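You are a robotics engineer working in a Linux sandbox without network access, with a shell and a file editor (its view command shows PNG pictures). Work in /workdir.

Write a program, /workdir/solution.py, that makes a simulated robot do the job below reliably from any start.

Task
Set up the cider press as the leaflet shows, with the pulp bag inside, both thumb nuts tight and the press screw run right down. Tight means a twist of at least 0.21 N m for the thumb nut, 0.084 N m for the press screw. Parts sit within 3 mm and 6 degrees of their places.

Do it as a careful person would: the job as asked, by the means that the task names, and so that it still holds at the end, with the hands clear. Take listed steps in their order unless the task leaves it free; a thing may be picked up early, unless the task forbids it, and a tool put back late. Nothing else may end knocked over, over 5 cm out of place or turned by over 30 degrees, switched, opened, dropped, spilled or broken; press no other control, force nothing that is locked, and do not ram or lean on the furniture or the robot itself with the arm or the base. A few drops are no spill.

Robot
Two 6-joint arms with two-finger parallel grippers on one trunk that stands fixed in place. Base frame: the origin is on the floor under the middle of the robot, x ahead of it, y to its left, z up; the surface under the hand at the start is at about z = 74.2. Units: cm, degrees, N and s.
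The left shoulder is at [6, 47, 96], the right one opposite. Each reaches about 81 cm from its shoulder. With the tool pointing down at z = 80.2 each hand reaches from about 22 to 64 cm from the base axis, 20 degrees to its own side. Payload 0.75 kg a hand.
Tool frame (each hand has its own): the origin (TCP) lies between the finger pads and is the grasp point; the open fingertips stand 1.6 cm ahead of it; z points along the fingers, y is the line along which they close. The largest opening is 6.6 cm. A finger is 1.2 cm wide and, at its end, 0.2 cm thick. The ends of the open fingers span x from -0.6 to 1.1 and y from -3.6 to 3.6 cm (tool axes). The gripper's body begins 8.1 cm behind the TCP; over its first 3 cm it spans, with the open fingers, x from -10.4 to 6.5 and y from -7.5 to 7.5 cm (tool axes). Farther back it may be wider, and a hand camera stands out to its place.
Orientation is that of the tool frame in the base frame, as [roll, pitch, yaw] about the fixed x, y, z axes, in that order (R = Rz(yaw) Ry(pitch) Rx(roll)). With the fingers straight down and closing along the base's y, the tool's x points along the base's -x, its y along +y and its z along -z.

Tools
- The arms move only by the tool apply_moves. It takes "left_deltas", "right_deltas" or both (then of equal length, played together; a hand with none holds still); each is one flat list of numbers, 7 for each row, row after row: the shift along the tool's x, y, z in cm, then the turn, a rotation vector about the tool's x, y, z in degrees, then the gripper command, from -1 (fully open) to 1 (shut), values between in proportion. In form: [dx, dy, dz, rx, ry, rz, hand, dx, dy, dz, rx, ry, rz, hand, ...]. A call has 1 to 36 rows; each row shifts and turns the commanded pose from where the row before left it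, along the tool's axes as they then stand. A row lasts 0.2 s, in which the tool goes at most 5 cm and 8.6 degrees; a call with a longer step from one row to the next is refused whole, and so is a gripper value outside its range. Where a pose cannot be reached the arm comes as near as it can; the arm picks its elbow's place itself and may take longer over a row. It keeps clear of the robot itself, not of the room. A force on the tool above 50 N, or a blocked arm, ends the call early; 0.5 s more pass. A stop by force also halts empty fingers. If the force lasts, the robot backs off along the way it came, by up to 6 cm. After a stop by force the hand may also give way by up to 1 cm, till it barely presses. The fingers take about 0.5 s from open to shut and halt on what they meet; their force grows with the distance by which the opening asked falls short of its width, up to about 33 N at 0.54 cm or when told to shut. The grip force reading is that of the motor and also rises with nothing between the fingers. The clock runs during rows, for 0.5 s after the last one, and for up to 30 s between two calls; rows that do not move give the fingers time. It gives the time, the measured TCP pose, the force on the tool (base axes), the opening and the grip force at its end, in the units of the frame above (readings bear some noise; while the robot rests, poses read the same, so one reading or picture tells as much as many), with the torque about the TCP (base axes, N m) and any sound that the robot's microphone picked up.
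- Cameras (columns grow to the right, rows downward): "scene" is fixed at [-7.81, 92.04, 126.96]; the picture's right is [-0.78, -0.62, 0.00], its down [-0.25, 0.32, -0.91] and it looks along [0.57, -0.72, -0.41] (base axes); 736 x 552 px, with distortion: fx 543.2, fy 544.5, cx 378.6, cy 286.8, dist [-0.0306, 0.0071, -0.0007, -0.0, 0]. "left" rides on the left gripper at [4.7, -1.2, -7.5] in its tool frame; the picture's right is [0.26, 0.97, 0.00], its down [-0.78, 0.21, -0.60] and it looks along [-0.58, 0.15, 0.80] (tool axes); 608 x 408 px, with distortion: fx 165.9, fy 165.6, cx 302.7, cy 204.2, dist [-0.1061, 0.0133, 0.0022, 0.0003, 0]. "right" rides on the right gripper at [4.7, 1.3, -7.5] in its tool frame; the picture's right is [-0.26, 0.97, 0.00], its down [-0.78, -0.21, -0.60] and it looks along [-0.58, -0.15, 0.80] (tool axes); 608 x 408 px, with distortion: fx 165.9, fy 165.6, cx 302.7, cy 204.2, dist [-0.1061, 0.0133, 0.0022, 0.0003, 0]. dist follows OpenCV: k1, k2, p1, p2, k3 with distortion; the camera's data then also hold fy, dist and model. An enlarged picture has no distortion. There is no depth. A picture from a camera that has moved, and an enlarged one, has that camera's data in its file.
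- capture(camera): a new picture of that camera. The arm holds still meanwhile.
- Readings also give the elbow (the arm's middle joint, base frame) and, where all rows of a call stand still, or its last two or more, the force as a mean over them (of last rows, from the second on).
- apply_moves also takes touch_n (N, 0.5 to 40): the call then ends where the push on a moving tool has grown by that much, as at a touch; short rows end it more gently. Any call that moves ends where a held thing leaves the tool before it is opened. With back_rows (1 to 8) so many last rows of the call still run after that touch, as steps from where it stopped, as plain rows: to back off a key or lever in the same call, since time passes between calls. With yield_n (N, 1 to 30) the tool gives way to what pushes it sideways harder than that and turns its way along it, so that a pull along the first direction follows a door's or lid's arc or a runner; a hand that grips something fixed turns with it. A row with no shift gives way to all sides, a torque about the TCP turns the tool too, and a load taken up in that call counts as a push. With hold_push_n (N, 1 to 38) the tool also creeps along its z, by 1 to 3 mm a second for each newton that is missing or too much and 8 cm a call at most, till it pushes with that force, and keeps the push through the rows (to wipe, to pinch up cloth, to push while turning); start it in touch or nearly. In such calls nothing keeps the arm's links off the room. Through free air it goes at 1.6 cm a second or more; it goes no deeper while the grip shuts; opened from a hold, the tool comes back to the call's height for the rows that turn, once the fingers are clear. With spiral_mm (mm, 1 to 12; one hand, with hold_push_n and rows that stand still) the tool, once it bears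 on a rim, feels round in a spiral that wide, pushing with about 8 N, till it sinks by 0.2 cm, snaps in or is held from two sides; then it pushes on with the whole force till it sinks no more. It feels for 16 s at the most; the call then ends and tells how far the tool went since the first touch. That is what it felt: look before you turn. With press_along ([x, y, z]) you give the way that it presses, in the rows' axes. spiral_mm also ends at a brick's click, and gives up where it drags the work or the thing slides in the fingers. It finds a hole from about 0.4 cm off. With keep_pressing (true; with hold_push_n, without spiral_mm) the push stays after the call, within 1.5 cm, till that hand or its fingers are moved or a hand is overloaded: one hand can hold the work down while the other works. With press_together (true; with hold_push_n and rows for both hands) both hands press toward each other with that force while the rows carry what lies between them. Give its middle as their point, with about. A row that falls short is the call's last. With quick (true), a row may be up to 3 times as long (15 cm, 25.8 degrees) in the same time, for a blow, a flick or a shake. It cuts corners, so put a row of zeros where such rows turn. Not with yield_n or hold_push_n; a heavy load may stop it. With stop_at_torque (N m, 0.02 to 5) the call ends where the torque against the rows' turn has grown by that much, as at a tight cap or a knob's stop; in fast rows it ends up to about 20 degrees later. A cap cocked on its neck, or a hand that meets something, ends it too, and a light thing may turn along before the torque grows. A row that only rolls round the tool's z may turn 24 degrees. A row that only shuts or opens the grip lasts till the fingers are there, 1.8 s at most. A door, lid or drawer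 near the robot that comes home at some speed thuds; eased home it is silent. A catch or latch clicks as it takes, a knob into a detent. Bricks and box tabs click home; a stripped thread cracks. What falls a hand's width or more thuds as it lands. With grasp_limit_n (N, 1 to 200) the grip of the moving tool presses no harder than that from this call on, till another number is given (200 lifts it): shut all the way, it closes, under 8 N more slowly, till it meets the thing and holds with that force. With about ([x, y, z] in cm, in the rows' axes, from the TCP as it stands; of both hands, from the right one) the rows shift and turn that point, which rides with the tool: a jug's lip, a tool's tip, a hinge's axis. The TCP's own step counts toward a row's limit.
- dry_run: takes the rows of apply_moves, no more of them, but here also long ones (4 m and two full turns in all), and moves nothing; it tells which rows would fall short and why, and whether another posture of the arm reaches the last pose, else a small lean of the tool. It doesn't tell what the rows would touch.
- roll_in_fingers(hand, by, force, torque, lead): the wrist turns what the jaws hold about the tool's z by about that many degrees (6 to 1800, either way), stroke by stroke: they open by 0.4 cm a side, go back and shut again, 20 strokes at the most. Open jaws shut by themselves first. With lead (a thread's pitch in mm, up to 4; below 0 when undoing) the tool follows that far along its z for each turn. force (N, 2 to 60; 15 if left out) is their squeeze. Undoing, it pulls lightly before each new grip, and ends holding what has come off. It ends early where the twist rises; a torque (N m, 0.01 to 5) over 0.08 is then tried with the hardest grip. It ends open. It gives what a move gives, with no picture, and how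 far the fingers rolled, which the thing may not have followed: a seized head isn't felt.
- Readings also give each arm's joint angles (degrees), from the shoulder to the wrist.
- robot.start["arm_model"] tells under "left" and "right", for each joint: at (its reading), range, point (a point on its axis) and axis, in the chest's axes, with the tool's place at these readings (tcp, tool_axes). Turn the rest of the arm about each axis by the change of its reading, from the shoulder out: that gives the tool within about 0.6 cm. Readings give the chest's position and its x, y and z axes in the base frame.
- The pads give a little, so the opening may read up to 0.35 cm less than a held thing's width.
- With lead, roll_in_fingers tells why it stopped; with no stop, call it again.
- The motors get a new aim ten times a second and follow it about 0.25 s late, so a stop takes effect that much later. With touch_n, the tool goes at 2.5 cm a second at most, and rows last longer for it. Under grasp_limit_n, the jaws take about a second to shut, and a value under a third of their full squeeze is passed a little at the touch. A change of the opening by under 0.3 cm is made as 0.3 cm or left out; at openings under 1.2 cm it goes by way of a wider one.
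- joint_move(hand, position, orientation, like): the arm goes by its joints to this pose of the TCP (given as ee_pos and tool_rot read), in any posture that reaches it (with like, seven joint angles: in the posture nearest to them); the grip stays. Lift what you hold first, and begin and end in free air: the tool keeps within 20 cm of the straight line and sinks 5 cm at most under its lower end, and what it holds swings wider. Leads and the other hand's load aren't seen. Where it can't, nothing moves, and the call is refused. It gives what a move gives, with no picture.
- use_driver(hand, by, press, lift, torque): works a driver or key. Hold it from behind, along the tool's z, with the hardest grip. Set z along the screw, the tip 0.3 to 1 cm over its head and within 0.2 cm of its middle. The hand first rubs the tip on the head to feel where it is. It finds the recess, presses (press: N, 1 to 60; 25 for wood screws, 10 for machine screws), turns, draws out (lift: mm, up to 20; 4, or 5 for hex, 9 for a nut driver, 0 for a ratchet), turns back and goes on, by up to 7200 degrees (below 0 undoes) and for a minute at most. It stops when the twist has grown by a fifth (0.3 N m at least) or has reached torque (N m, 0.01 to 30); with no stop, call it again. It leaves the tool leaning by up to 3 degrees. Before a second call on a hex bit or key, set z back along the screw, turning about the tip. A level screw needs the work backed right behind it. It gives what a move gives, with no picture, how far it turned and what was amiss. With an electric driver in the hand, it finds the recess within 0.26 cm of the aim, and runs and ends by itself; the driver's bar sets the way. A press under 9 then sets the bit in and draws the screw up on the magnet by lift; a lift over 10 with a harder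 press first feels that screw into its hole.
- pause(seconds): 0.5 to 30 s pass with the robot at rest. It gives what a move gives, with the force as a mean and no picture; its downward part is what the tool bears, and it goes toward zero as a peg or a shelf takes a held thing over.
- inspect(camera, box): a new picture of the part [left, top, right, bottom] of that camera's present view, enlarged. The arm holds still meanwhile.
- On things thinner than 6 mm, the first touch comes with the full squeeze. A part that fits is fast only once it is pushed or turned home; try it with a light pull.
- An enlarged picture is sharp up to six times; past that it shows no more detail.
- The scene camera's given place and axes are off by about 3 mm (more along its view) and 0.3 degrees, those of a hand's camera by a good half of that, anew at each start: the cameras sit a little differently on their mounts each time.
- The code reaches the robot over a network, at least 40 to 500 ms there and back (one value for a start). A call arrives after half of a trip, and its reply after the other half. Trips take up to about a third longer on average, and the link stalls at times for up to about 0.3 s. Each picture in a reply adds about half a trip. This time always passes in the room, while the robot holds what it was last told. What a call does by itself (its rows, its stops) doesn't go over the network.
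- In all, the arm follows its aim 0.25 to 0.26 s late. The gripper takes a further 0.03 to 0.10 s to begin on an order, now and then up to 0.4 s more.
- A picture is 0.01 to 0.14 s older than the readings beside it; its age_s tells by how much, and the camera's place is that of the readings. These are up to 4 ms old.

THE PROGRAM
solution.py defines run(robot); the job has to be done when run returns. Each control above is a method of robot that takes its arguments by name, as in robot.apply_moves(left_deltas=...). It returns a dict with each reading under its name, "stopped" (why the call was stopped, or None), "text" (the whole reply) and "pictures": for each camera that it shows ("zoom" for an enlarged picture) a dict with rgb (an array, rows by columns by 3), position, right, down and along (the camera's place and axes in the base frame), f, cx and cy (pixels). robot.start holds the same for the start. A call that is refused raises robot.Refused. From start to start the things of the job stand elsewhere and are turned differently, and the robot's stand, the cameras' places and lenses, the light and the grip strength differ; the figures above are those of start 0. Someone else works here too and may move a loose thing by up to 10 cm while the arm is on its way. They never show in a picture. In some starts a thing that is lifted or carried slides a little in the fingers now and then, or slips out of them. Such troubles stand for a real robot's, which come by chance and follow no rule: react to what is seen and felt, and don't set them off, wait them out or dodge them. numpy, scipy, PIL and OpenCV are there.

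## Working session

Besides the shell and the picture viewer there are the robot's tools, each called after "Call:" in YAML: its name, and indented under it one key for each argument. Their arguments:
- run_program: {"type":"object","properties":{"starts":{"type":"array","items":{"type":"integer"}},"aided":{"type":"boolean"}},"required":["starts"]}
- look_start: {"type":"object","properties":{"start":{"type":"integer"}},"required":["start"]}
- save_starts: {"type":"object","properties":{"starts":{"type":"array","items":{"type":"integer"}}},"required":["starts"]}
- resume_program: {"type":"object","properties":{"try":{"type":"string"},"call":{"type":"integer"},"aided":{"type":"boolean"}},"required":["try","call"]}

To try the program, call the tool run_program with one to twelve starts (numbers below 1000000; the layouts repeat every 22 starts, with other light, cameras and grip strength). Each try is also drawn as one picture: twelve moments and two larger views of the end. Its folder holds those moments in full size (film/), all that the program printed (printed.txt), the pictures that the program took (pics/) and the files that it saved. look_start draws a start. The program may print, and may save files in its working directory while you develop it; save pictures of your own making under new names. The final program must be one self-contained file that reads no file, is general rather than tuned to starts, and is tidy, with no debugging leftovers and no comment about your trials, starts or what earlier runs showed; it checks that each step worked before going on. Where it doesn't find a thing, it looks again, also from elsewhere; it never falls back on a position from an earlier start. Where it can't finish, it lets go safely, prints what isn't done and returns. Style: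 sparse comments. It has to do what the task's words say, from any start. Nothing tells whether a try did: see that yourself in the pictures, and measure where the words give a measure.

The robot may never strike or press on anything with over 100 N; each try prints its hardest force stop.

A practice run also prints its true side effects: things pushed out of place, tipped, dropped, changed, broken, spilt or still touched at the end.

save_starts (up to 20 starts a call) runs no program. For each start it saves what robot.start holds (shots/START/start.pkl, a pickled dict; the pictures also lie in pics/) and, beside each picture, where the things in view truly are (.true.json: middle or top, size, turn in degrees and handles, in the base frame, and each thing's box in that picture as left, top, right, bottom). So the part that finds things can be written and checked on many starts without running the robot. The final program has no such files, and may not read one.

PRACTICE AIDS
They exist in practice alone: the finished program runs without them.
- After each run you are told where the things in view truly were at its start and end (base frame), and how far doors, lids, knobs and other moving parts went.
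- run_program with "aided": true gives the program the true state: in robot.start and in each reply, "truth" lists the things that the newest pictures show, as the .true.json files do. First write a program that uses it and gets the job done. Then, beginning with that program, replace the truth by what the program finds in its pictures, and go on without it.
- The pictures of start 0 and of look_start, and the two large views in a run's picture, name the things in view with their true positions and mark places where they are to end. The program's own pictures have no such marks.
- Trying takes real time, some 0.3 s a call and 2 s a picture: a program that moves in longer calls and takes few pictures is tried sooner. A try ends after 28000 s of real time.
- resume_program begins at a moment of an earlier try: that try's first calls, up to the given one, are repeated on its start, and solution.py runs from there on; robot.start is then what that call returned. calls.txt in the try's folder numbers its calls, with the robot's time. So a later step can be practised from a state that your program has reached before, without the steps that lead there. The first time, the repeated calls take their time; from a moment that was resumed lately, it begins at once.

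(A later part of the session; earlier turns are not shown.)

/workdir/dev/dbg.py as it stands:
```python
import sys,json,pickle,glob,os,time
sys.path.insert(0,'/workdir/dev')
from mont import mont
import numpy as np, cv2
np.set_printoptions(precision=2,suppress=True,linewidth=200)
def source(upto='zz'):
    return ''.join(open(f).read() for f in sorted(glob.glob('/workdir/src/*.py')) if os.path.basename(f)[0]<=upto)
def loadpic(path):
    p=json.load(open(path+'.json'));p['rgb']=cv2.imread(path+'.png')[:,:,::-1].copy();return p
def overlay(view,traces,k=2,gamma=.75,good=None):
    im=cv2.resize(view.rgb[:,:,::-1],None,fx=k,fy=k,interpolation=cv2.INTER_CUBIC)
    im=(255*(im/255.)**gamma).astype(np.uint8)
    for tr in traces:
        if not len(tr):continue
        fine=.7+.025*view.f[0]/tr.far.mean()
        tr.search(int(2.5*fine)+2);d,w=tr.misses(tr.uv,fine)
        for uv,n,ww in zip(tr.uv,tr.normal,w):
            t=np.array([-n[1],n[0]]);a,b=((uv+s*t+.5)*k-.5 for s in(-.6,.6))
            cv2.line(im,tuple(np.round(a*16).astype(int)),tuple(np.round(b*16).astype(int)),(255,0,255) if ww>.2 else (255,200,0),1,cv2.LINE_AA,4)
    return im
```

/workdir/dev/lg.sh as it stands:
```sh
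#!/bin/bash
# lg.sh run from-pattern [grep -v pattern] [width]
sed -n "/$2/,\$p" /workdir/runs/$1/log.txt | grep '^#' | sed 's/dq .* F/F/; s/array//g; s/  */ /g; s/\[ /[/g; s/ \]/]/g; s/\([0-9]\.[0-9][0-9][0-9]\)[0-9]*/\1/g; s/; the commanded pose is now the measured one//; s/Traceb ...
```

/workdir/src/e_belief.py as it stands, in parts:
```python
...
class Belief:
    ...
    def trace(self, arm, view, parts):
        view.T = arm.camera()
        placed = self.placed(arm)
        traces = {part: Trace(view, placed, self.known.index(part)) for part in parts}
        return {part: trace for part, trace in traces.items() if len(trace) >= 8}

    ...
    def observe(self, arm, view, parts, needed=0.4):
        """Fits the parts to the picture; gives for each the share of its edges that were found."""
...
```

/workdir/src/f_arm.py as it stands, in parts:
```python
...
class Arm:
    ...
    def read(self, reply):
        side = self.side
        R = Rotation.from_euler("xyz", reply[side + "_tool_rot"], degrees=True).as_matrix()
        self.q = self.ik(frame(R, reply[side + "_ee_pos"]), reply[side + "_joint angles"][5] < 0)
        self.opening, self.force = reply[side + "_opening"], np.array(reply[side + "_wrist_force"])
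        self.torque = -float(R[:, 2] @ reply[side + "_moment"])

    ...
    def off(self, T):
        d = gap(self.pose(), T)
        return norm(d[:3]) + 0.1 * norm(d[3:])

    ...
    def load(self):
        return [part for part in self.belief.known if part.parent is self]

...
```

```bash
cd /workdir && for r in runs/028_* runs/029_* runs/032_*; do echo -n "$r: "; grep -h "lower beam\|seated beam" $r/log.txt | awk '{ if ($3=="lower") { if ($7>1) printf "L%s:%.2f ", $5,$6 } else printf "S:%.2f ", $5 }'; echo; done; python3 - <<'E'
import pickle,sys
sys.path.insert(0,'/workdir/dev')
print(open('/workdir/dev/off.py').read()[:1500])
E
ls runs/032_start95/pics | tail -4; cat runs/032_start95/pics/$(ls runs/032_start95/pics | grep true | tail -1) | head -c 800
```

```text
runs/028_start12: L0:2.06 S:-0.05 
runs/028_start13: L0:2.03 S:0.07 
runs/028_start15: L0:1.96 S:0.19 
runs/028_start36: S:0.01 L0:2.05 S:0.03 
runs/028_start38: L0:1.96 S:0.06 
runs/028_start39: L0:1.82 S:0.11 
runs/028_start41: L0:2.02 S:0.02 
runs/029_start34: L0:2.10 S:0.08 
runs/029_start35: L0:1.84 S:0.08 
runs/029_start37: L0:1.95 S:0.10 
runs/029_start40: S:-0.02 L0:1.80 S:0.06 
runs/029_start58: S:0.05 L0:1.68 S:0.05 
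runs/029_start60: L0:1.86 S:0.00 
runs/029_start63: L0:1.82 S:0.06 
runs/029_start91: S:-0.06 
runs/032_start105: L0:1.83 S:0.08 
runs/032_start88: S:0.04 L0:1.83 S:0.04 
runs/032_start89: S:0.09 L0:1.66 S:0.06 
runs/032_start90: L0:1.78 S:0.12 
runs/032_start92: S:0.08 L0:2.14 S:0.18 
runs/032_start93: L0:1.98 S:-0.00 
runs/032_start94: L0:1.84 S:-0.06 
runs/032_start95: S:0.08 L0:2.18 L1:2.26 L2:2.36 L3:2.21 L4:2.11 S:1.73 L0:2.02 S:1.69 L0:2.07 S:1.48 
runs/032_start96: L0:2.08 S:0.15 
runs/032_start97: L0:1.76 S:-0.02 
runs/032_start98: S:0.14 L0:2.05 S:0.01 
runs/032_start99: L0:2.46 L1:1.72 S:0.02 
import sys; sys.path.insert(0,'/workdir/dev')
from dbg import *
exec(source()+open('/workdir/dev/harness.py').read())

992_zoom.json
992_zoom.png
995_zoom.json
995_zoom.pngcat: runs/032_start95/pics/: Is a directory
```

```bash
cd /workdir && cat src/f_arm.py
```

```text
# ---------------------------------------------------------------- arms

class Arm:
    """Joints, as read: waist, shoulder, elbow, forearm, wrist, roll. Poses are true ones, as far as known."""

    OFFSETS = [1.0, 0.7, 0.8, 2.5, 2.5, 5.0]
    FLEX = [0.04, 0.08, 0.08, 0.12, 0.16, 0.2]
    MOUNT = [0.17] * 3 + [0.2] * 3
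    FOOT = [0.35] * 3 + [0.4, 0.4, 0]
    PLAY = np.array([0.2, 0.75, 0.45, 0.15, 0.25, 0.18])
    SAG = np.array([0, -0.45, 0.05, 0, 0, 0])
    GIVE = np.array([0.6, 0.12, 0.24, 0.6, 0.47, 0])

    def __init__(self, robot, belief, side):
        self.robot, self.belief, self.side = robot, belief, side
        model = robot.start["arm_model"][side]
        self.limits = np.delete(model["range"], 2, 0) + np.outer([2, 0, 2, 2, 2, 2], [1, -1])
        shoulder, elbow, wrist = (np.array(model["point"][k]) for k in (1, 3, 5))
        self.shoulder = shoulder + robot.start["chest position"]
        self.links = norm(elbow - shoulder), norm(wrist - elbow), norm(model["tcp"] - wrist)
        self.bend = model["at"][3] - angle(elbow - shoulder, wrist - elbow)
        self.offsets, self.flex, self.mount, self.foot = map(belief.grow, (self.OFFSETS, self.FLEX, self.MOUNT, self.FOOT))
        self.play = self.PLAY
        self.read(robot.start)
        self.command, self.way, self.grip, self.held = self.q + self.SAG, np.zeros(6), -1.0, 0.0
        self.wide = View(robot.start["pictures"][side])
        self.lens = inv(self.fk(self.q)) @ self.wide.T
        self.senses = np.sign((np.delete(model["axis"], 2, 0) * self.chain(self.q)[2]).sum(1))
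        belief.arms.append(self)

    def chain(self, q):
        upper = rz(q[0]) @ turn([0, q[1] + self.bend, 0])
        fore = upper @ turn([0, q[2] - self.bend, 0]) @ rz(q[3])
        R = fore @ turn([0, q[4], 0]) @ rz(q[5])
        elbow = self.shoulder + self.links[0] * upper[:, 2]
        wrist = elbow + self.links[1] * fore[:, 2]
        return (frame(R, wrist + self.links[2] * R[:, 2]), np.array([self.shoulder] * 2 + [elbow] + [wrist] * 3),
                np.array([UP, upper[:, 1], upper[:, 1], fore[:, 2], fore[:, 1], R[:, 2]]))

    def fk(self, q):
        return self.chain(q)[0]

    def ik(self, T, flipped):
        a, b, c = self.links
        w = T[:3, 3] - c * T[:3, 2] - self.shoulder
        fold = np.arccos(np.clip((w @ w - a * a - b * b) / (2 * a * b), -1, 1))
        lean = angle(w, UP) - np.arctan2(b * np.sin(fold), a + b * np.cos(fold)) / RAD
        R = (rz(heading(w)) @ turn([0, lean + fold / RAD, 0])).T @ T[:3, :3]
        sign = -1 if flipped else 1
        return np.array([heading(w), lean - self.bend, fold / RAD + self.bend,
                         heading(sign * R[:, 2]), sign * angle(R[:, 2], UP), heading(sign * R[2] * [-1, 1, 0])])

    def error(self):
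        return self.belief.x[self.offsets] + self.belief.x[self.flex]

    def seat(self):
        return nudge(shift(*self.shoulder), self.belief.x[self.foot]) @ shift(*-self.shoulder)

    def joints_for(self, T, like=None):
        """Joint angles in the posture of like, as far as the joints go, or else in the posture that leaves more room."""
        def solution(flipped):
            return wrap(self.ik(inv(self.seat()) @ T, flipped) - self.error())

        if like is not None:
            return np.clip(like + wrap(solution(like[4] < 0) - like), *(self.limits + [0.5, -0.5]).T)
        return max(map(solution, (False, True)), key=lambda q: min(self.room(q) - 10 * (q[4] < 0), 20) + 6 * (q[4] * self.q[4] > 0))

    def room(self, q, wrist=12):
        """Degrees to spare before a joint's end, the straight elbow or the straight wrist."""
        return min((q - self.limits[:, 0]).min(), (self.limits[:, 1] - q).min(), q[2] - self.bend - 16, abs(q[4]) - wrist)

    def pose(self, q=None):
        return self.seat() @ self.fk((self.q if q is None else q) + self.error())

    def twist(self):
        _, points, hinges = self.chain(self.q + self.error())
        J = np.zeros((6, len(self.belief.x)))
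        J[:, self.offsets] = J[:, self.flex] = np.c_[np.cross(points, hinges) * RAD, hinges].T
        J[:, self.foot] = twists(np.eye(3), self.shoulder)
        return J

    def camera(self):
        return self.pose() @ nudge(self.lens, self.belief.x[self.mount])

    def camera_twist(self):
        J = self.twist()
        J[:, self.mount] = twists(self.pose()[:3, :3], self.camera()[:3, 3])
        return J

    def read(self, reply):
        side = self.side
        R = Rotation.from_euler("xyz", reply[side + "_tool_rot"], degrees=True).as_matrix()
        self.q = self.ik(frame(R, reply[side + "_ee_pos"]), reply[side + "_joint angles"][5] < 0)
        self.opening, self.force = reply[side + "_opening"], np.array(reply[side + "_wrist_force"])
        self.torque = -float(R[:, 2] @ reply[side + "_moment"])

    def call(self, control, **arguments):
        before = self.q
        reply = getattr(self.robot, control)(**arguments)
        for arm in self.belief.arms:
            arm.read(reply)
        self.belief.fade(self.flex, 0.99 * np.exp(-norm(self.q - before) / 60), self.FLEX)
        if reply["stopped"] or "out of reach" in reply["text"]:
            reply["stopped"] = reply["stopped"] or "out of reach"
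            self.lose_command()
        for arm in self.belief.arms:
            for part in arm.load():
                if arm.grip > 0.99 and arm.opening < 0.6 * arm.held:
                    part.put(None, shift(z=-self.belief.table) @ part.pose(), np.zeros(6))
                    part.known = False
                    raise Dropped(f"the {part.name} slipped from the {arm.side} hand")
        return reply

    def picture(self, points=None, margin=0.0):
        """A picture, enlarged around the points if there are any."""
        if points is None:
            shot = self.robot.capture(camera=self.side)["pictures"][self.side]
        else:
            self.wide.T = self.camera()
            uv, size = self.wide.project(points), self.wide.size
            low, high = np.clip(uv.min(0) - margin, 0, size), np.clip(uv.max(0) + margin, 0, size)
            half = size / 2 * np.clip(((high - low) / size).max(), 0.17, 1)
            middle = np.clip((low + high) / 2, half, size - half)
            box = [int(v) for v in np.r_[middle - half, middle + half]]
            shot = self.robot.inspect(camera=self.side, box=box)["pictures"]["zoom"]
        view = View(shot)
        self.q = self.ik(view.T @ inv(self.lens), self.q[4] < 0)
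        view.T = self.camera()
        return view

    def rows(self, command):
        A, B = self.fk(self.command), self.fk(command)
        step = inv(A) @ B
        n = int(max(norm(step[:3, 3]) / 4.8, norm(turn_of(step[:3, :3])) / 8.3)) + 1
        if n > 1:
            return [v for c in np.linspace(self.command, command, n + 1)[1:] for v in self.rows(c)]
        self.command = command
        return [float(v) for v in (*step[:3, 3], *turn_of(step[:3, :3]), self.grip)]

    def follow(self, path, free=True, **options):
        """Runs through joint angles, each command leading by the joint's friction."""
        for k in range(1, len(path)):
            if path[k][4] * path[0][4] < 0:
                return self.follow(path[:k]) or self.flip(path[k]) or self.follow(path[k:])
        rows, held, first = [], self.q.copy(), self.way.copy()
        for q in path:
            moves = np.abs(q - held) > np.where((q - held) * self.way > 0, 0, 0.06)
            way = np.where(moves, np.sign(q - held), self.way)
            turns = way != self.way
            if (self.play * turns).max() > 0.3 and norm(q - held) < 2:
                rows += self.rows(np.where(turns, held + self.SAG + 0.8 * way * self.play, self.command))
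            self.way, held = way, np.where(moves, q, held)
            rows += self.rows(np.where(moves, q + self.SAG + way * self.play, self.command))
        start, reply = self.q, None
        for k in range(0, len(rows), 7 * 36):
            reply = self.call("apply_moves", **{self.side + "_deltas": rows[k:k + 7 * 36]}, **options)
            if reply["stopped"]:
                return reply["stopped"]
        if free:
            travel = np.abs(self.q - start)
            over = np.clip((self.q - held) * self.way, -0.3, 0.3) * (first * self.way < 0) * (travel < 8)
            self.play = np.clip(self.play - 0.05 * over, 0.6 * self.PLAY, 1.7 * self.PLAY)
            lead = np.clip(self.command - self.q - self.SAG, -self.play, self.play)
            lead = np.where((self.q - start) * self.way > 0.3, self.way * self.play, lead)
            self.command = self.command + np.minimum(0.6 + travel / 20, 1) * (self.q + self.SAG + lead - self.command)
        return None

    def flip(self, q):
        """Bends the wrist the other way; rows cannot lead it through its straight position."""
        T, self.command = self.fk(q + self.SAG), q + self.SAG
        return self.call("joint_move", hand=self.side, position=T[:3, 3].tolist(), like=np.insert(q * self.senses, 2, 0).tolist(),
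                         orientation=Rotation.from_matrix(T[:3, :3]).as_euler("xyz", degrees=True).tolist())["stopped"]

    def lose_command(self):
        self.command, self.way = self.q + self.SAG, np.zeros(6)

    def eased(self, length):
        """Shares of a way that takes this many rows at full speed, with a soft start and end."""
        length *= 1 + 1.5 * any(part.heavy for part in self.load())
        n = int(np.ceil(length + min(2.5 * np.sqrt(length), 2.5)))
        speed = np.minimum(np.minimum(np.arange(1, n + 1) / 2, np.arange(n, 0, -1) / 3.5), 1)
        return np.cumsum(speed) / speed.sum()

    def line(self, T, speed=3.0, start=None):
        start = self.q if start is None else start
        A = self.pose(start)
        d = gap(A, T)
        return [self.joints_for(nudge(A, t * d), start) for t in self.eased(max(norm(d[:3]), norm(d[3:]) / 2, 1e-3) / speed)]

    def arc(self, q, start=None):
        start = self.q if start is None else start
        if start[4] * q[4] < 0:
            a, b = (start + np.clip((abs(start[4]) + side) / abs(q[4] - start[4]), 0, 1) * (q - start) for side in (-9, 9))
            return self.arc(a, start) + [b] + self.arc(q, b)
        poses = [self.fk(start + t * (q - start)) for t in np.linspace(0, 1, 6)]
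        steps = np.array([gap(A, B) for A, B in zip(poses, poses[1:])])
        length = 5 * max(np.linalg.norm(steps[:, :3], axis=1).max() / 4, np.linalg.norm(steps[:, 3:], axis=1).max() / 7.5)
        return [start + t * (q - start) for t in self.eased(max(length, 1e-3))]

    def glide(self, T, speed=3.0, **options):
        path = self.line(T, speed)
        if np.abs(np.diff([self.q] + path, axis=0)).max() > 60:
            raise Trouble(f"the {self.side} wrist cannot follow")
        return self.follow(path, **options)

    def pulling(self, T, force):
        """The joint angles to ask for so that the hand stands at T while it exerts this force."""
        q = self.joints_for(T)
        tool, points, hinges = self.chain(q)
        return q + self.GIVE * (np.cross(tool[:3, 3] - points, force) * hinges).sum(1) / 100

    def off(self, T):
        d = gap(self.pose(), T)
        return norm(d[:3]) + 0.1 * norm(d[3:])

    def fingers(self, opening, squeeze=200):
        self.grip = float(np.clip(1 - opening / 3.3, -1, 1))
        self.call("apply_moves", **{self.side + "_deltas": [0] * 6 + [self.grip]}, grasp_limit_n=squeeze)

    def roll(self, to, step=23.5, **options):
        """Turns the last joint alone; tells whether it was stopped."""
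        by = to - self.command[5]
        n = int(abs(by) / step) + 1
        self.command, self.way[5] = np.r_[self.command[:5], to], np.sign(by)
        rows = [0, 0, 0, 0, 0, float(by / n), self.grip] * n
        return bool(self.call("apply_moves", **{self.side + "_deltas": rows}, **options)["stopped"])

    def spare(self, T):
        return self.room(self.joints_for(T))

    def strain(self, T):
        """A cost for holding a heavy load with the wrist far out."""
        return 0.4 * max(norm(flat(at(T, [0, 0, -self.links[2]]) - self.shoulder)) - 34, 0)

    def stretch(self, point):
        """Centimetres to spare with the hand straight down at this point."""
        return 0.962 * sum(self.links[:2]) - norm(point + self.links[2] * UP - self.shoulder)

    def within(self, T):
        """The pose, drawn toward the shoulder as far as it takes to reach it."""
        inward = unit(flat(self.shoulder - T[:3, 3]))
        for _ in range(25):
            if self.joints_for(T)[2] - self.bend > 20:
                break
            T = moved(T, inward)
        return T

    def aimed(self, point, tilt, swerve=0.0, roll=0.0):
        """The hand's axes for pointing down at a point, tilted away from the shoulder."""
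        return rz(heading(point - self.shoulder) + swerve) @ turn([0, 180 - tilt, 0]) @ rz(swerve + roll)

    def lookout(self, point, distance, tilt=0.0, swerve=0.0, roll=0.0):
        """A pose within reach from which the camera sees the point along the fingers."""
        for more in range(0, 50, 5):
            R = self.aimed(point, tilt + more, swerve, roll)
            T = frame(R, point - distance * R[:, 2] - R @ self.lens[:3, 3])
            if self.spare(T) > 5:
                break
        return self.within(T)

    def load(self):
        return [part for part in self.belief.known if part.parent is self]

    def jaws(self):
        return finger_solids(self.opening + 0.14 * (self.grip > 0.99))

    def shape(self, opening=None):
        """Points of the hand and, unless an opening is given, of what it holds; in its own frame."""
        spread = [0, (self.opening if opening is None else opening) / 2, 0]
        return np.concatenate([FINGER_CLOUD + spread, (FINGER_CLOUD + spread) * [1, -1, 1], BODY_CLOUD]
                              + [part.body(part.local()) for part in self.load() if opening is None])

    def forearm(self, T):
        """Points of the forearm, with the wrist's motor on its side, for the hand at T."""
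        _, points, hinges = self.chain(self.joints_for(T) + self.error())
        return points[3] + FOREARM_CLOUD @ [np.cross(hinges[4], hinges[3]), hinges[4], hinges[3]]

    def distance(self, P):
        T, points, hinges = self.chain(self.q + self.error())
        P = at(inv(self.seat()), P)
        along = np.clip((P - points[2]) @ hinges[3], 0, self.links[1])
        forearm = np.linalg.norm(P - points[2] - along[:, None] * hinges[3], axis=1).min() - 4
        local = at(inv(T), P)
        return min(forearm, *(solid.distance(local).min() for solid in self.jaws() + BODY))
```

```bash
cd /workdir && for r in runs/029_* runs/032_*; do echo "$r"; dev/lg.sh $(basename $r) 'STAGE plate' | sed '/STAGE beam/,$d' | grep 'ob .*beam.*base\|seated' | head -3 | sed 's/.* l f[0-9]* beam/ b/; s/TE\[[^]]*\]//g; s/#[0-9]* t[0-9]*//' | cut -c1-130; done
```

```text
runs/029_start34
 b 0.98 [-0.06 -0.06 -0.05 0.07 0.77 -0.1]  tilt 1/2 base 1.00 [-0.02 0.02 -0.06 0.04 0.04 -0.02]  tilt 0/0
 b 0.99 [-0.02 -0. 0. 0.35 0.44 0.06]  tilt 0/1 base 1.00 [0.04 -0.02 0.01 -0.01 -0.04 0.19]  tilt 0/0
 seated beam 0.082 [-0.07 0.06 -0. 0.16 0.36 0.18] [-0.9 -0.2 8.9]
runs/029_start35
 b 0.98 [0.03 -0.04 -0.04 -0.51 -0.2 -0.08]  tilt 2/1 base 0.96 [0. 0.02 -0.01 0.01 0.02 0.2]  tilt 0/0
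 b 1.00 [0. 0. -0.01 -0.16 -0.08 0.02]  tilt 1/0 base 0.96 [-0. 0.01 -0.01 0.01 0. -0.]  tilt 0/0
 seated beam 0.078 [-0.18 0.07 0. 0.23 0.28 0.3] [-1.4 1.7 12.]
runs/029_start37
 b 0.98 [-0.04 0.07 -0.03 0.11 0.97 0.11]  tilt 1/2 base 0.93 [-0.04 0.04 -0.05 0.05 0.04 0.36]  tilt 0/0
 b 0.93 [0.03 -0.02 -0.02 -0.19 -0.7 0.04]  tilt 1/1 base 1.00 [-0.01 0.02 -0.04 0.04 -0.01 0.02]  tilt 0/0
 seated beam 0.099 [-0.1 0.13 -0. 0.18 0.32 0.11] [-0.5 1.4 9.7]
runs/029_start40
 b 0.99 [-0.04 0.03 -0.21 0.6 0.9 -0.15]  tilt 1/2 base 1.00 [-0.06 0.04 -0.02 0.08 0.07 -0.05]  tilt 0/0
 b 0.97 [-0.01 -0.01 -0. 0.19 0.5 0.07]  tilt 1/1 base 0.96 [0.01 0.01 -0.02 -0. 0.02 0.2]  tilt 0/0
 seated beam 0.057 [-0. 0.03 0. 0.44 0.36 0.12] [-1.7 0.2 9.4]
runs/029_start58
 b 0.99 [-0.06 -0.01 -0.05 0.39 0.79 -0.45]  tilt 1/2 base 0.95 [-0.01 0.01 -0.02 -0.01 -0. 0.18]  tilt 0/0
 b 1.00 [-0. -0.01 -0.01 -0.03 -0.2 0.01]  tilt 1/1 base 1.00 [0.01 0.03 -0.03 0.01 -0.01 0.21]  tilt 0/0
 seated beam 0.051 [0.03 0.04 -0. 0.07 0.32 0.07] [-1.7 2.6 10.7]
runs/029_start60
 b 0.91 [0.06 -0.03 -0.09 -1.26 -0.48 -0.48]  tilt 1/0 base 1.00 [-0.03 0.04 0.02 0.02 0.02 0.06]  tilt 0/0
 b 0.92 [0.02 0. -0.01 -0.21 -0.09 -0.03]  tilt 1/0 base 1.00 [-0.01 0.03 0.03 0. -0. 0.09]  tilt 0/0
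 seated beam 0.000 [-0.18 0.09 0. -0.16 0.21 0.43] [-3.9 1.2 11.]
runs/029_start63
 b 0.95 [-0.04 -0.03 -0.05 -0.18 1.03 -0.35]  tilt 1/2 base 0.93 [-0.02 0.04 -0.04 0.01 0.03 0.3]  tilt 0/0
 b 0.95 [0. -0.01 -0. 0.13 0.1 0.07]  tilt 1/1 base 0.96 [0. 0. -0.06 -0.01 0.02 0.02]  tilt 0/0
 seated beam 0.057 [-0.07 0.16 0. 0.44 0.18 0.37] [-1.7 0.3 9.2]
runs/029_start91
runs/032_start105
 b 0.95 [-0.03 0.01 -0.06 0.08 1.16 0.02]  tilt 1/2 base 0.97 [0.04 0.02 -0.03 -0.01 -0.05 0.3]  tilt 0/0
 b 0.95 [-0.01 -0. -0. -0.18 0.55 -0.01]  tilt 1/0 base 0.97 [0.02 -0.03 -0. 0. -0. 0.05]  tilt 0/0
 seated beam 0.079 [-0.02 0.09 -0. 0.09 0.1 0.14] [-1.4 1.2 11.1]
runs/032_start88
 b 0.98 [-0.02 -0.03 -0.05 0.21 0.36 -0.1]  tilt 1/1 base 0.96 [0.04 -0.03 -0.03 -0.03 -0.03 0.18]  tilt 0/0
 b 0.97 [-0.01 -0.02 -0.01 0.03 0.32 0.]  tilt 1/1 base 0.97 [0. 0.02 -0.01 0.06 0. 0.02]  tilt 0/0
 seated beam 0.036 [-0.12 0.08 -0. -0.07 0.21 0.22] [1.2 1. 12.5]
runs/032_start89
 b 0.98 [-0. 0.12 -0.45 0.84 -0.12 -0.04]  tilt 1/2 base 0.85 [0.03 0.01 -0. 0.01 -0.01 0.03]  tilt 0/0
 b 0.99 [-0.02 -0.07 -0.06 0.06 0.3 0.04]  tilt 1/0 base 0.91 [-0. 0.04 -0.06 0.05 0.03 0.25]  tilt 0/0
 seated beam 0.056 [-0.07 0.07 -0. 0.09 0.2 0.25] [-3.5 3. 11.4]
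runs/032_start90
 b 1.00 [-0.01 -0.02 -0.23 0.41 0.59 0.06]  tilt 2/1 base 0.93 [-0.09 -0.03 -0.07 -0. 0.07 0.06]  tilt 0/0
 b 1.00 [0.01 0. -0.03 -0.06 -0.05 -0.]  tilt 1/0 base 0.96 [0.04 0.02 0.02 -0.01 -0.03 -0.03]  tilt 0/0
 seated beam 0.120 [-0.08 0.09 0. 0.15 0.29 0.04] [-1.4 0.6 9.6]
runs/032_start92
 b 0.93 [-0.02 -0.01 0.02 -0.04 0.61 0.17]  tilt 1/1 base 0.55 [0.22 0.12 -0.03 0.08 -0.14 0.1]  tilt 0/0
 b 0.95 [-0.04 0. 0.01 0.16 1.58 0.02]  tilt 1/2 base 0.62 [-0.03 0.01 -0.09 0. 0.06 0.7]  tilt 0/0
 seated beam 0.179 [0.1 0.11 0. -0.15 -0.43 0.39] [-2.4 1.9 14.3]
runs/032_start93
 b 0.94 [-0.05 0.01 -0.03 -0. 0.89 -0.06]  tilt 1/2 base 1.00 [-0.06 -0.05 0.01 -0.03 0.04 0.06]  tilt 0/0
 b 0.96 [-0. -0. -0. -0.02 -0.05 0.02]  tilt 1/0 base 1.00 [0.01 0. -0.01 -0. -0.01 0.02]  tilt 0/0
 seated beam -0.000 [-0.03 0.12 -0. -0.12 -0.05 0.14] [-1. 1.1 1.3]
runs/032_start94
 b 0.95 [-0.02 -0.01 -0.25 -0.22 0.02 0.03]  tilt 1/0 base 0.96 [0.02 -0.05 0.09 -0.04 -0.04 -0.16]  tilt 0/0
 b 0.92 [-0.03 -0.05 -0.05 -0.19 -0.08 -0.]  tilt 0/0 base 0.96 [0.01 0.07 -0.06 0.09 0.03 0.41]  tilt 0/0
 seated beam -0.064 [0.03 0.06 -0. 0.12 0.23 0.16] [0.8 -1.6 0.]
runs/032_start95
 b 0.99 [-0.04 0.08 -0.13 0.42 1.19 0.16]  tilt 2/2 base 0.95 [0.29 -0.31 0.01 -0.29 -0.25 0.02]  tilt 0/0
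 b 0.99 [-0.03 0.01 0.01 0.16 0.93 -0.02]  tilt 2/1 base 0.86 [-0.04 -0.01 -0.04 0.02 0.06 1.28]  tilt 0/0
 b 0.80 [0.02 0.1 0.14 0.61 -0.63 -0.06]  tilt 4/1 base 0.96 [0.03 -0.06 0. -0.05 -0.03 0.38]  tilt 0/0
runs/032_start96
 b 0.97 [-0.06 -0.05 -0.1 -0.03 1.92 -0.04]  tilt 1/2 base 0.90 [0.01 -0.01 -0.07 0.01 0. 0.14]  tilt 0/0
 b 0.96 [-0.03 -0. 0. 0.15 0.73 -0.04]  tilt 2/1 base 0.96 [0.02 0.05 -0.07 0.04 -0. -0.05]  tilt 0/0
 seated beam 0.150 [-0.02 0.04 0. 0.26 0.19 -0.03] [-2.9 1.2 12.2]
runs/032_start97
 b 0.97 [-0.06 0.03 -0.33 0.93 0.65 -0.12]  tilt 1/2 base 0.93 [-0. -0. 0.03 -0.01 -0. 0.5]  tilt 0/0
 b 0.95 [0. -0.08 -0.09 -0.57 -0.78 -0.03]  tilt 1/1 base 0.96 [0.01 -0. -0.01 0.01 -0.01 -0.03]  tilt 0/0
 seated beam -0.021 [-0.05 0.19 0. 0.01 -0.22 0.51] [-0.1 0.5 11.3]
runs/032_start98
 b 0.97 [-0.03 -0.04 0.04 0.4 0.81 0.23]  tilt 1/2 base 1.00 [0.05 0.11 0.05 0.08 -0.02 -0.12]  tilt 0/0
 b 0.97 [-0.01 -0.01 -0.01 0.11 0.77 0.04]  tilt 1/1 base 1.00 [-0. 0.03 -0.04 0.02 0.04 0.32]  tilt 0/0
 seated beam 0.011 [-0.03 0.09 0. 0.2 0.07 0.24] [-1. 0.7 6.]
runs/032_start99
 b 0.94 [-0.05 -0.06 -0.02 -0.23 1.43 0.05]  tilt 1/2 base 0.92 [0.01 0.01 0.02 0. -0.01 0.28]  tilt 0/0
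 b 0.94 [-0. -0.02 -0.01 -0.06 0.39 0.02]  tilt 2/0 base 1.00 [0.01 -0. -0.02 0.02 0.01 0.04]  tilt 0/0
 b 0.97 [0. -0.04 0. -1.5 0.12 -0.05]  tilt 3/2 base 1.00 [-0. 0.02 -0.03 0.05 0.03 0.05]  tilt 0/0
```

```bash
cd /workdir && cat > tmp/v1.py <<'E'
exec(open('/workdir/dev/off.py').read())
ims=[]
for f in sys.argv[1:]:
    s,arm,view,parts,a,k=load(f)
    for step in (0,1):
        if step: print(s.observe(arm,view,parts))
        im=dbg.overlay(view,s.trace(arm,view,parts).values(),4)
        ims.append(im[100:1200,450:1300])
cv2.imwrite('/workdir/tmp/a.png',np.hstack(ims))
E
python3 tmp/v1.py runs/032_start95/ob/0763_464.pkl; grep -n "JOGGED\b.*=\|NUDGED.*=" src/*.py | head; cat src/c_view.py
```

```text
#0 t0   ob 1 l f177 beam 0.99 [-0.03  0.01  0.01  0.16  0.93 -0.02] base 0.86 [-0.04 -0.01 -0.04  0.02  0.06  1.28]
{<__main__.Part object at 0x7f7ae3551f10>: 0.9914529914529915, <__main__.Part object at 0x7f7ae38ce270>: 0.8571428571428571}
src/h_bench.py:8:NUDGED = np.array([0.5, 0.5, 0.03, 0.05, 0.05, 2.0])
src/h_bench.py:10:JOGGED = np.array([0.08, 0.08, 0.05, 0.03, 0.03, 0.4])
src/i_hands.py:148:    def sight(self, arm, part, doubt=NUDGED, marks=()):


# ---------------------------------------------------------------- pictures

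class View:
    """One picture; T is the camera's pose (right, down, along)."""

    def __init__(self, picture):
        self.rgb = picture["rgb"]
        self.f = np.array([picture["f"], picture.get("fy", picture["f"])], float)
        self.c = np.array([picture["cx"], picture["cy"]], float)
        self.dist = np.array(picture.get("dist", [0] * 5), float)
        self.T = frame(upright(np.c_[picture["right"], picture["down"], picture["along"]]), picture["position"])
        self.size = np.array(self.rgb.shape[1::-1])
        smooth = cv2.GaussianBlur(self.rgb.astype(np.float32), (0, 0), 0.7)
        self.gx, self.gy = cv2.Sobel(smooth, -1, 1, 0, scale=0.125), cv2.Sobel(smooth, -1, 0, 1, scale=0.125)
        self.maps = {}

    def project(self, P):
        Q = (np.asarray(P, float) - self.T[:3, 3]) @ self.T[:3, :3]
        z = np.maximum(Q[..., 2], 0.05)
        x, y = Q[..., 0] / z, Q[..., 1] / z
        r2 = np.minimum(x * x + y * y, 30)
        k1, k2, p1, p2, _ = self.dist
        k = 1 + r2 * (k1 + r2 * k2)
        return np.stack([x * k + 2 * p1 * x * y + p2 * (r2 + 2 * x * x),
                         y * k + p1 * (r2 + 2 * y * y) + 2 * p2 * x * y], -1) * self.f + self.c

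    def slopes(self, P):
        uv = self.project(P)
        return uv, np.stack([(self.project(P + 1e-4 * e) - uv) * 1e4 for e in np.eye(3)], -1)

    def rays(self, uv):
        K = np.array([[self.f[0], 0, self.c[0]], [0, self.f[1], self.c[1]], [0, 0, 1]])
        xy = cv2.undistortPointsIter(np.asarray(uv, float).reshape(-1, 1, 2), K, self.dist, None, None, (3, 30, 1e-6))
        D = np.c_[xy[:, 0], np.ones(len(xy))] @ self.T[:3, :3].T
        return D / np.linalg.norm(D, axis=1)[:, None]

    def on_level(self, uv, z):
        D = self.rays(uv)
        return self.T[:3, 3] + D * ((z - self.T[2, 3]) / np.minimum(D[:, 2], -1e-3))[:, None]

    def inside(self, uv, margin=3):
        return np.all((uv > margin) & (uv < self.size - 1 - margin), -1)

    @staticmethod
    def sample(image, uv):
        grid = np.asarray(uv, np.float32)
        out = cv2.remap(image, grid.reshape(len(grid), -1, 2), None, cv2.INTER_LINEAR, borderMode=cv2.BORDER_CONSTANT)
        return out.reshape(grid.shape[:-1] + image.shape[2:])

    @staticmethod
    def response(gx, gy, nx, ny, sign):
        across, along = gx * nx + gy * ny, gy * nx - gx * ny
        mean = np.full(3, 1 / 3, np.float32)
        size = np.sqrt(across ** 2 @ mean) - 0.8 * np.sqrt(along ** 2 @ mean)
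        return np.where(sign * (across @ mean) >= 0, np.maximum(size, 0), 0)

    def edge_map(self, direction, sign, slack, mask=1):
        """How well an edge with its normal in one of 16 directions is matched near each pixel."""
        if sign < 0:
            direction, sign = direction + 8, 1
        key = (direction % (16 if sign else 8), sign, slack)
        if key not in self.maps:
            n = bearing(22.5 * key[0]).astype(np.float32)
            r = self.response(self.gx, self.gy, n[0], n[1], sign)
            r = cv2.dilate(mask * r / (r + 5), cv2.getStructuringElement(cv2.MORPH_ELLIPSE, (2 * slack + 1,) * 2))
            self.maps[key] = cv2.GaussianBlur(r, (0, 0), 0.4 + 0.5 * slack)
        return self.maps[key]


class Trace:
    """Points on the visible edges of placed[index], as the view should show them."""

    def __init__(self, view, placed, index, spacing=4.0):
        solids, T, scale = placed[index]
        eye = view.T[:3, 3]
        local_eye = at(inv(T), eye) / scale
        points, tangents, line_ids, creases = [], [], [], []
        for solid in [s for top in solids for s in (top, *top.holes) if s.traced]:
            for line in solid.outline(at(solid.back, local_eye)):
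                line = at(solid.T, line)
                run = np.r_[0, np.cumsum(np.linalg.norm(np.diff(line, axis=0), axis=1))]
                depth = max(np.linalg.norm(line - local_eye, axis=1).mean(), 4)
                n = int(np.clip(run[-1] * view.f[0] / depth / spacing, 1, 40 if len(line) == 2 else 120))
                s = (np.arange(n) + 0.5) / n * run[-1]
                points.append(np.stack([np.interp(s, run, line[:, k]) for k in range(3)], 1))
                tangents.append(np.diff(line, axis=0)[np.searchsorted(run, s) - 1])
                line_ids.append(len(points) * 8 + (np.zeros(n, int) if len(line) == 2 else np.arange(n) * 4 // n))
                creases.append(np.full(n, solid.creases))
        p, t, line_id, crease = (np.concatenate(a) for a in (points, tangents, line_ids, creases))
        P = at(T, p * scale)
        uv, J = view.slopes(P)
        t = t @ T[:3, :3].T
        along = np.einsum("nij,nj->ni", J, t / np.linalg.norm(t, axis=1)[:, None])
        length = np.linalg.norm(along, axis=1) + 1e-9
        normal = np.c_[along[:, 1], -along[:, 0]] / length[:, None]
        far = np.linalg.norm(P - eye, axis=1)
        keep = view.inside(uv) & ((P - eye) @ view.T[:3, 2] > 0.42 * far) & (length > 0.15 * view.f[0] / far)
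        p, P, uv, normal, far, line_id, crease = (a[keep] for a in (p, P, uv, normal, far, line_id, crease))
        sign = np.zeros(len(p))
        keep = np.zeros(len(p), bool)
        sides = np.zeros((2, len(p)), int)
        if len(p):
            D = np.r_[(P - eye) / far[:, None], view.rays(np.r_[uv + 1.2 * normal, uv - 1.2 * normal])]
            near, material, _ = (a.reshape(3, -1) for a in first_hit(placed, eye, D))
            sides = material[1:]
            with np.errstate(invalid="ignore"):
                step = RANK[sides[0]] - RANK[sides[1]]
                sign = np.where(np.abs(step) >= 2, np.sign(step), 0)
                jump = np.abs(near[1] - near[2]) > 1.5
            keep = (near[0] > far - 0.12) & ((sides != UNKNOWN) | (near[1:] > far + 2.5)).all(0)
            keep &= (sides[0] != sides[1]) | crease | (jump & (sides[0] == WOOD))
        self.view = view
        self.p, self.uv, self.normal, self.far, self.sign, self.line = (
            a[keep] for a in (p, uv, normal, far, sign, line_id))
        self.sides = sides[:, keep]

    def __len__(self):
        return len(self.p)

    def best_shift(self, spread, slack):
        """The shift in pixels, likely under the covariance spread, that lays the points best on edges."""
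        reach = int(min(3.5 * np.sqrt(spread.diagonal().max()), 200)) + 2
        score = np.zeros((2 * reach + 1,) * 2, np.float32)
        w, h = self.view.size
        picks = range(0, len(self), max(1, len(self) // 200))
        for i in picks:
            m = self.view.edge_map(int(round(heading(self.normal[i]) / 22.5)), int(self.sign[i]), slack)
            u, v = np.round(self.uv[i]).astype(int) - reach
            u0, v0, u1, v1 = max(u, 0), max(v, 0), min(u + 2 * reach + 1, w), min(v + 2 * reach + 1, h)
            score[v0 - v:v1 - v, u0 - u:u1 - u] += m[v0:v1, u0:u1]
        shifts = np.mgrid[-reach:reach + 1, -reach:reach + 1][::-1].reshape(2, -1).T
        unlikely = (shifts @ np.linalg.inv(spread + np.eye(2)) * shifts).sum(1)
        return shifts[np.argmax(score.ravel() / len(picks) - 0.008 * unlikely)].astype(float)

    def search(self, reach):
        """The four strongest edges across each point: their offsets and strengths."""
        offsets = np.arange(-reach, reach + 0.25, 0.5)
        grid = self.uv[:, None] + offsets[:, None] * self.normal[:, None]
        side = np.c_[-self.normal[:, 1], self.normal[:, 0]][:, None]
        gx, gy = (sum(self.view.sample(g, grid + k * side) for k in (-1.3, 0, 1.3)) / 3
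                  for g in (self.view.gx, self.view.gy))
        r = self.view.response(gx, gy, self.normal[:, 0, None, None], self.normal[:, 1, None, None], self.sign[:, None])
        a, b, c = r[:, :-2], r[:, 1:-1], r[:, 2:]
        peak = np.where((b >= a) & (b > c) & (b > 1.2), b, 0)
        place = offsets[1:-1] + 0.25 * (a - c) / np.minimum(a - 2 * b + c, -1e-6)
        order = np.argsort(-peak, 1)[:, :4]
        self.strength = np.take_along_axis(peak, order, 1)
        self.offset = np.where(self.strength > 0, np.take_along_axis(place, order, 1), 1e3)

    def misses(self, uv, sigma):
        """For points now seen at uv: the way to the likeliest edge, and how far to trust it."""
        d = self.offset - ((uv - self.uv) * self.normal).sum(1)[:, None]
        merit = self.strength / (self.strength + 6) * np.exp(-0.5 * np.minimum((d / sigma) ** 2, 60))
        k = merit.argmax(1)[:, None]
        return np.take_along_axis(d, k, 1)[:, 0], np.take_along_axis(merit, k, 1)[:, 0]

    def share(self, uv, sigma):
        """The share of the points that lie on edges; less if those facing one way do not."""
        found = self.normal[self.misses(uv, sigma)[1] > 0.2]
        share = len(found) / len(self)
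        worst = eigvalsh(found.T @ found + 4 * share * np.eye(2), self.normal.T @ self.normal + 4 * np.eye(2))[0]
        return min(share, worst + 0.2)
```

View /workdir/tmp/a.png

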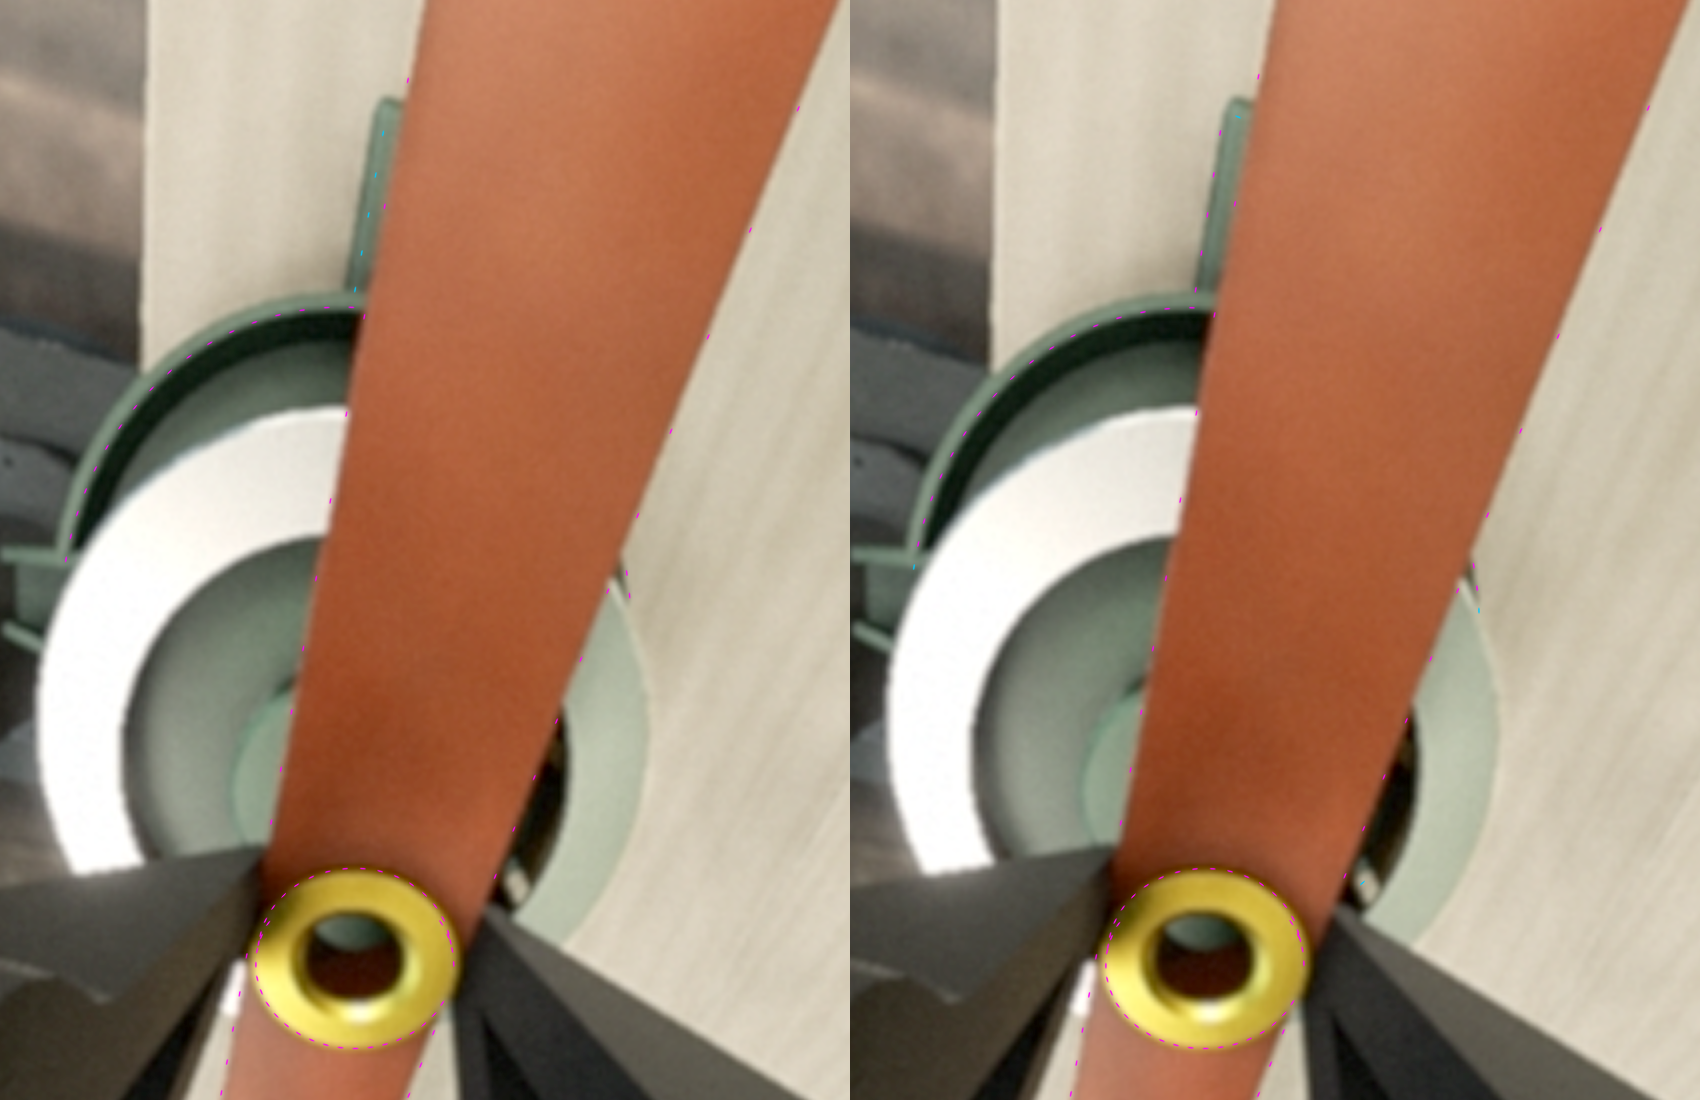

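```bash
cd /workdir && dev/lg.sh 032_start96 'STAGE nut1' 'trial\|score\|guesses\| mv \| ob \|close_in' 220 | head -90
```

```text
#1076 t1764 STAGE nut1 True cpu 173
#1076 t1764 fetch screw right -5.842 True
#1077 t1768 pick right screw [0.1 0.82 -8.63] tilt 59.646 cant 28.000 cost 5.04 -5.842
#1085 t1780 grip screw 0.0 1.282
#1085 t1780 MISHAP Trouble('the right hand missed the screw') run_down:2425>fetch:2085>shift_part:2018>pick:1744>attach:1699>shut_on:1694 
#1089 t1788 fetch screw right -2.875 False
#1090 t1792 pick right screw [-0.06 0.5 -8.66] tilt 23.701 cant 0.0 cost 0.6 -2.875
#1100 t1805 grip screw 1.26 1.282
#1101 t1807 ! apply_moves stopped in row 3 (right hand): the held thing left the tool
#1101 t1807 MISHAP Dropped('the screw slipped from the right hand') run_down:2425>fetch:2088>pick:1756>glide:934>_follow:2598>follow:886>call:841 
#1111 t1827 search screw 1.999 [71.83 -25.51 75.19] [0.33 0.94 0.06]
#1111 t1827 found screw 
#1111 t1827 improvised left [] 0
#1111 t1827 improvised right [-5.4, -6.3, -6.9, -7.4, -7.8] 287
#1111 t1827 fetch screw right -6.989 True
#1111 t1827 pick right screw [3.23 0. 0.] tilt 52.487 cant 16.122 cost 1.155 -4.249
#1125 t1864 improvised left [] 0
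#1125 t1864 improvised right [-6.2, -6.3, -6.4, -6.4, -6.4] 333
#1125 t1864 fetch screw right -6.426 True
#1126 t1873 pick right screw [2.46 0. 0.] tilt 45.362 cant 9.762 cost 0.423 -5.821
#1134 t1886 grip screw 0.84 0.841
#1137 t1888 slid screw 0.574 0.714 [0.11 0.12 -0.17 5.61 4.16 3.79]
#1137 t1888 goal screw -1.996
#1149 t1906 lower screw 0 -0.073 0 [-0.16 -0.11 0.02 -0.28 0.18 0.18] [-1.6 0.2 -1.]
#1149 t1906 seated screw -0.073 [-0.16 -0.11 0.02 -0.28 0.18 0.18] [-1.6 0.2 -1.]
#1152 t1909 fetch screw right -2.225 False
#1153 t1913 pick right screw [-0.03 0.27 -8.68] tilt 4.658 cant 0.0 cost 0.0 -2.225
#1166 t1932 grip screw 1.31 1.282
#1173 t1950 slid screw 0.354 0.441 [1.47 -0.02 -4.86 -5.9 -32.67 -1.66]
#1182 t1965 slid screw 0.297 0.416 [2.21 0.31 -2.85 -1.33 -24.56 -1.32]
#1184 t1970 ! apply_moves left hand out of reach, approached as far as the arm can: row 2 (row 2: the arm is stretched; short by 0.5 cm and 1.0 degrees)
#1185 t1971 ! apply_moves stopped in row 4 (left hand): the arm was blocked (hand on the other arm)
#1189 t1978 slid screw 0.265 0.441 [2.5 -1.31 -1.4 -4.43 -18.67 7.18]
#1189 t1978 goal screw -81.951
#1189 t1978 MISHAP Trouble('the screw sits badly in the right hand') recover:2489>free_hands:2486>shift_part:2019>set_down:1856>lower:1817 
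#1191 t1978 slid screw 0.356 0.466 [-0.31 -0.17 0.03 3.17 1.76 5.46]
#1191 t1978 goal screw -1.969
#1194 t1987 slid screw 0.580 0.836 [0.76 -0.66 -0.23 4.76 -2.8 6.9]
#1194 t1987 goal screw -2.878
#1207 t2003 lower screw 0 -0.004 0 [-0.1 0.05 0.01 -0.17 0.54 -0.09] [-0.5 0.1 0.2]
#1207 t2003 seated screw -0.004 [-0.1 0.05 0.01 -0.17 0.54 -0.09] [-0.5 0.1 0.2]
#1217 t2020 search screw 1.794 [51.92 -27.07 75.2] [-0.11 0.99 0.06]
#1217 t2020 found screw 
#1225 t2041 search screw 2.207 [51.95 -27.26 75.32] [-0.22 0.97 0.07]
#1225 t2041 found screw 
#1227 t2052 fetch screw right -1.815 False
#1228 t2056 pick right screw [-0.03 0.27 -8.68] tilt 6.051 cant 0.0 cost 0.0 -1.815
#1236 t2066 grip screw 1.31 1.282
#1241 t2077 slid screw 0.434 0.47 [-0.27 -0.14 -0.44 -3.73 3.08 -1.1]
#1245 t2082 slid screw 0.356 0.488 [-2.36 0.65 -6.14 1.1 43.05 2.83]
#1251 t2096 tight way -0.346 best -0.3; start [35. -2. 110.] arm -1.0/-1.0 room 8 [-53. 35. 35. -17. 88. -60.]; end [26. 35. 108.] base 12.7/8.5 room 31 [-29. -23. 109. -3. 93. -35.]; mid [35. -2. 110.] arm -1.0/-1.0 roo
#1255 t2106 slid screw 0.418 0.619 [-0.97 -0.43 -0.09 -1.21 0.25 -1.92]
#1255 t2106 goal screw -16.562
#1255 t2106 MISHAP Trouble('the screw sits badly in the right hand') recover:2489>free_hands:2486>shift_part:2019>set_down:1856>lower:1817 
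#1256 t2106 goal screw -3.112
#1262 t2117 slid screw 0.604 0.829 [-2.06 0.91 -2.78 1.86 21.94 3.58]
#1265 t2124 STAGE screw False cpu 236
```

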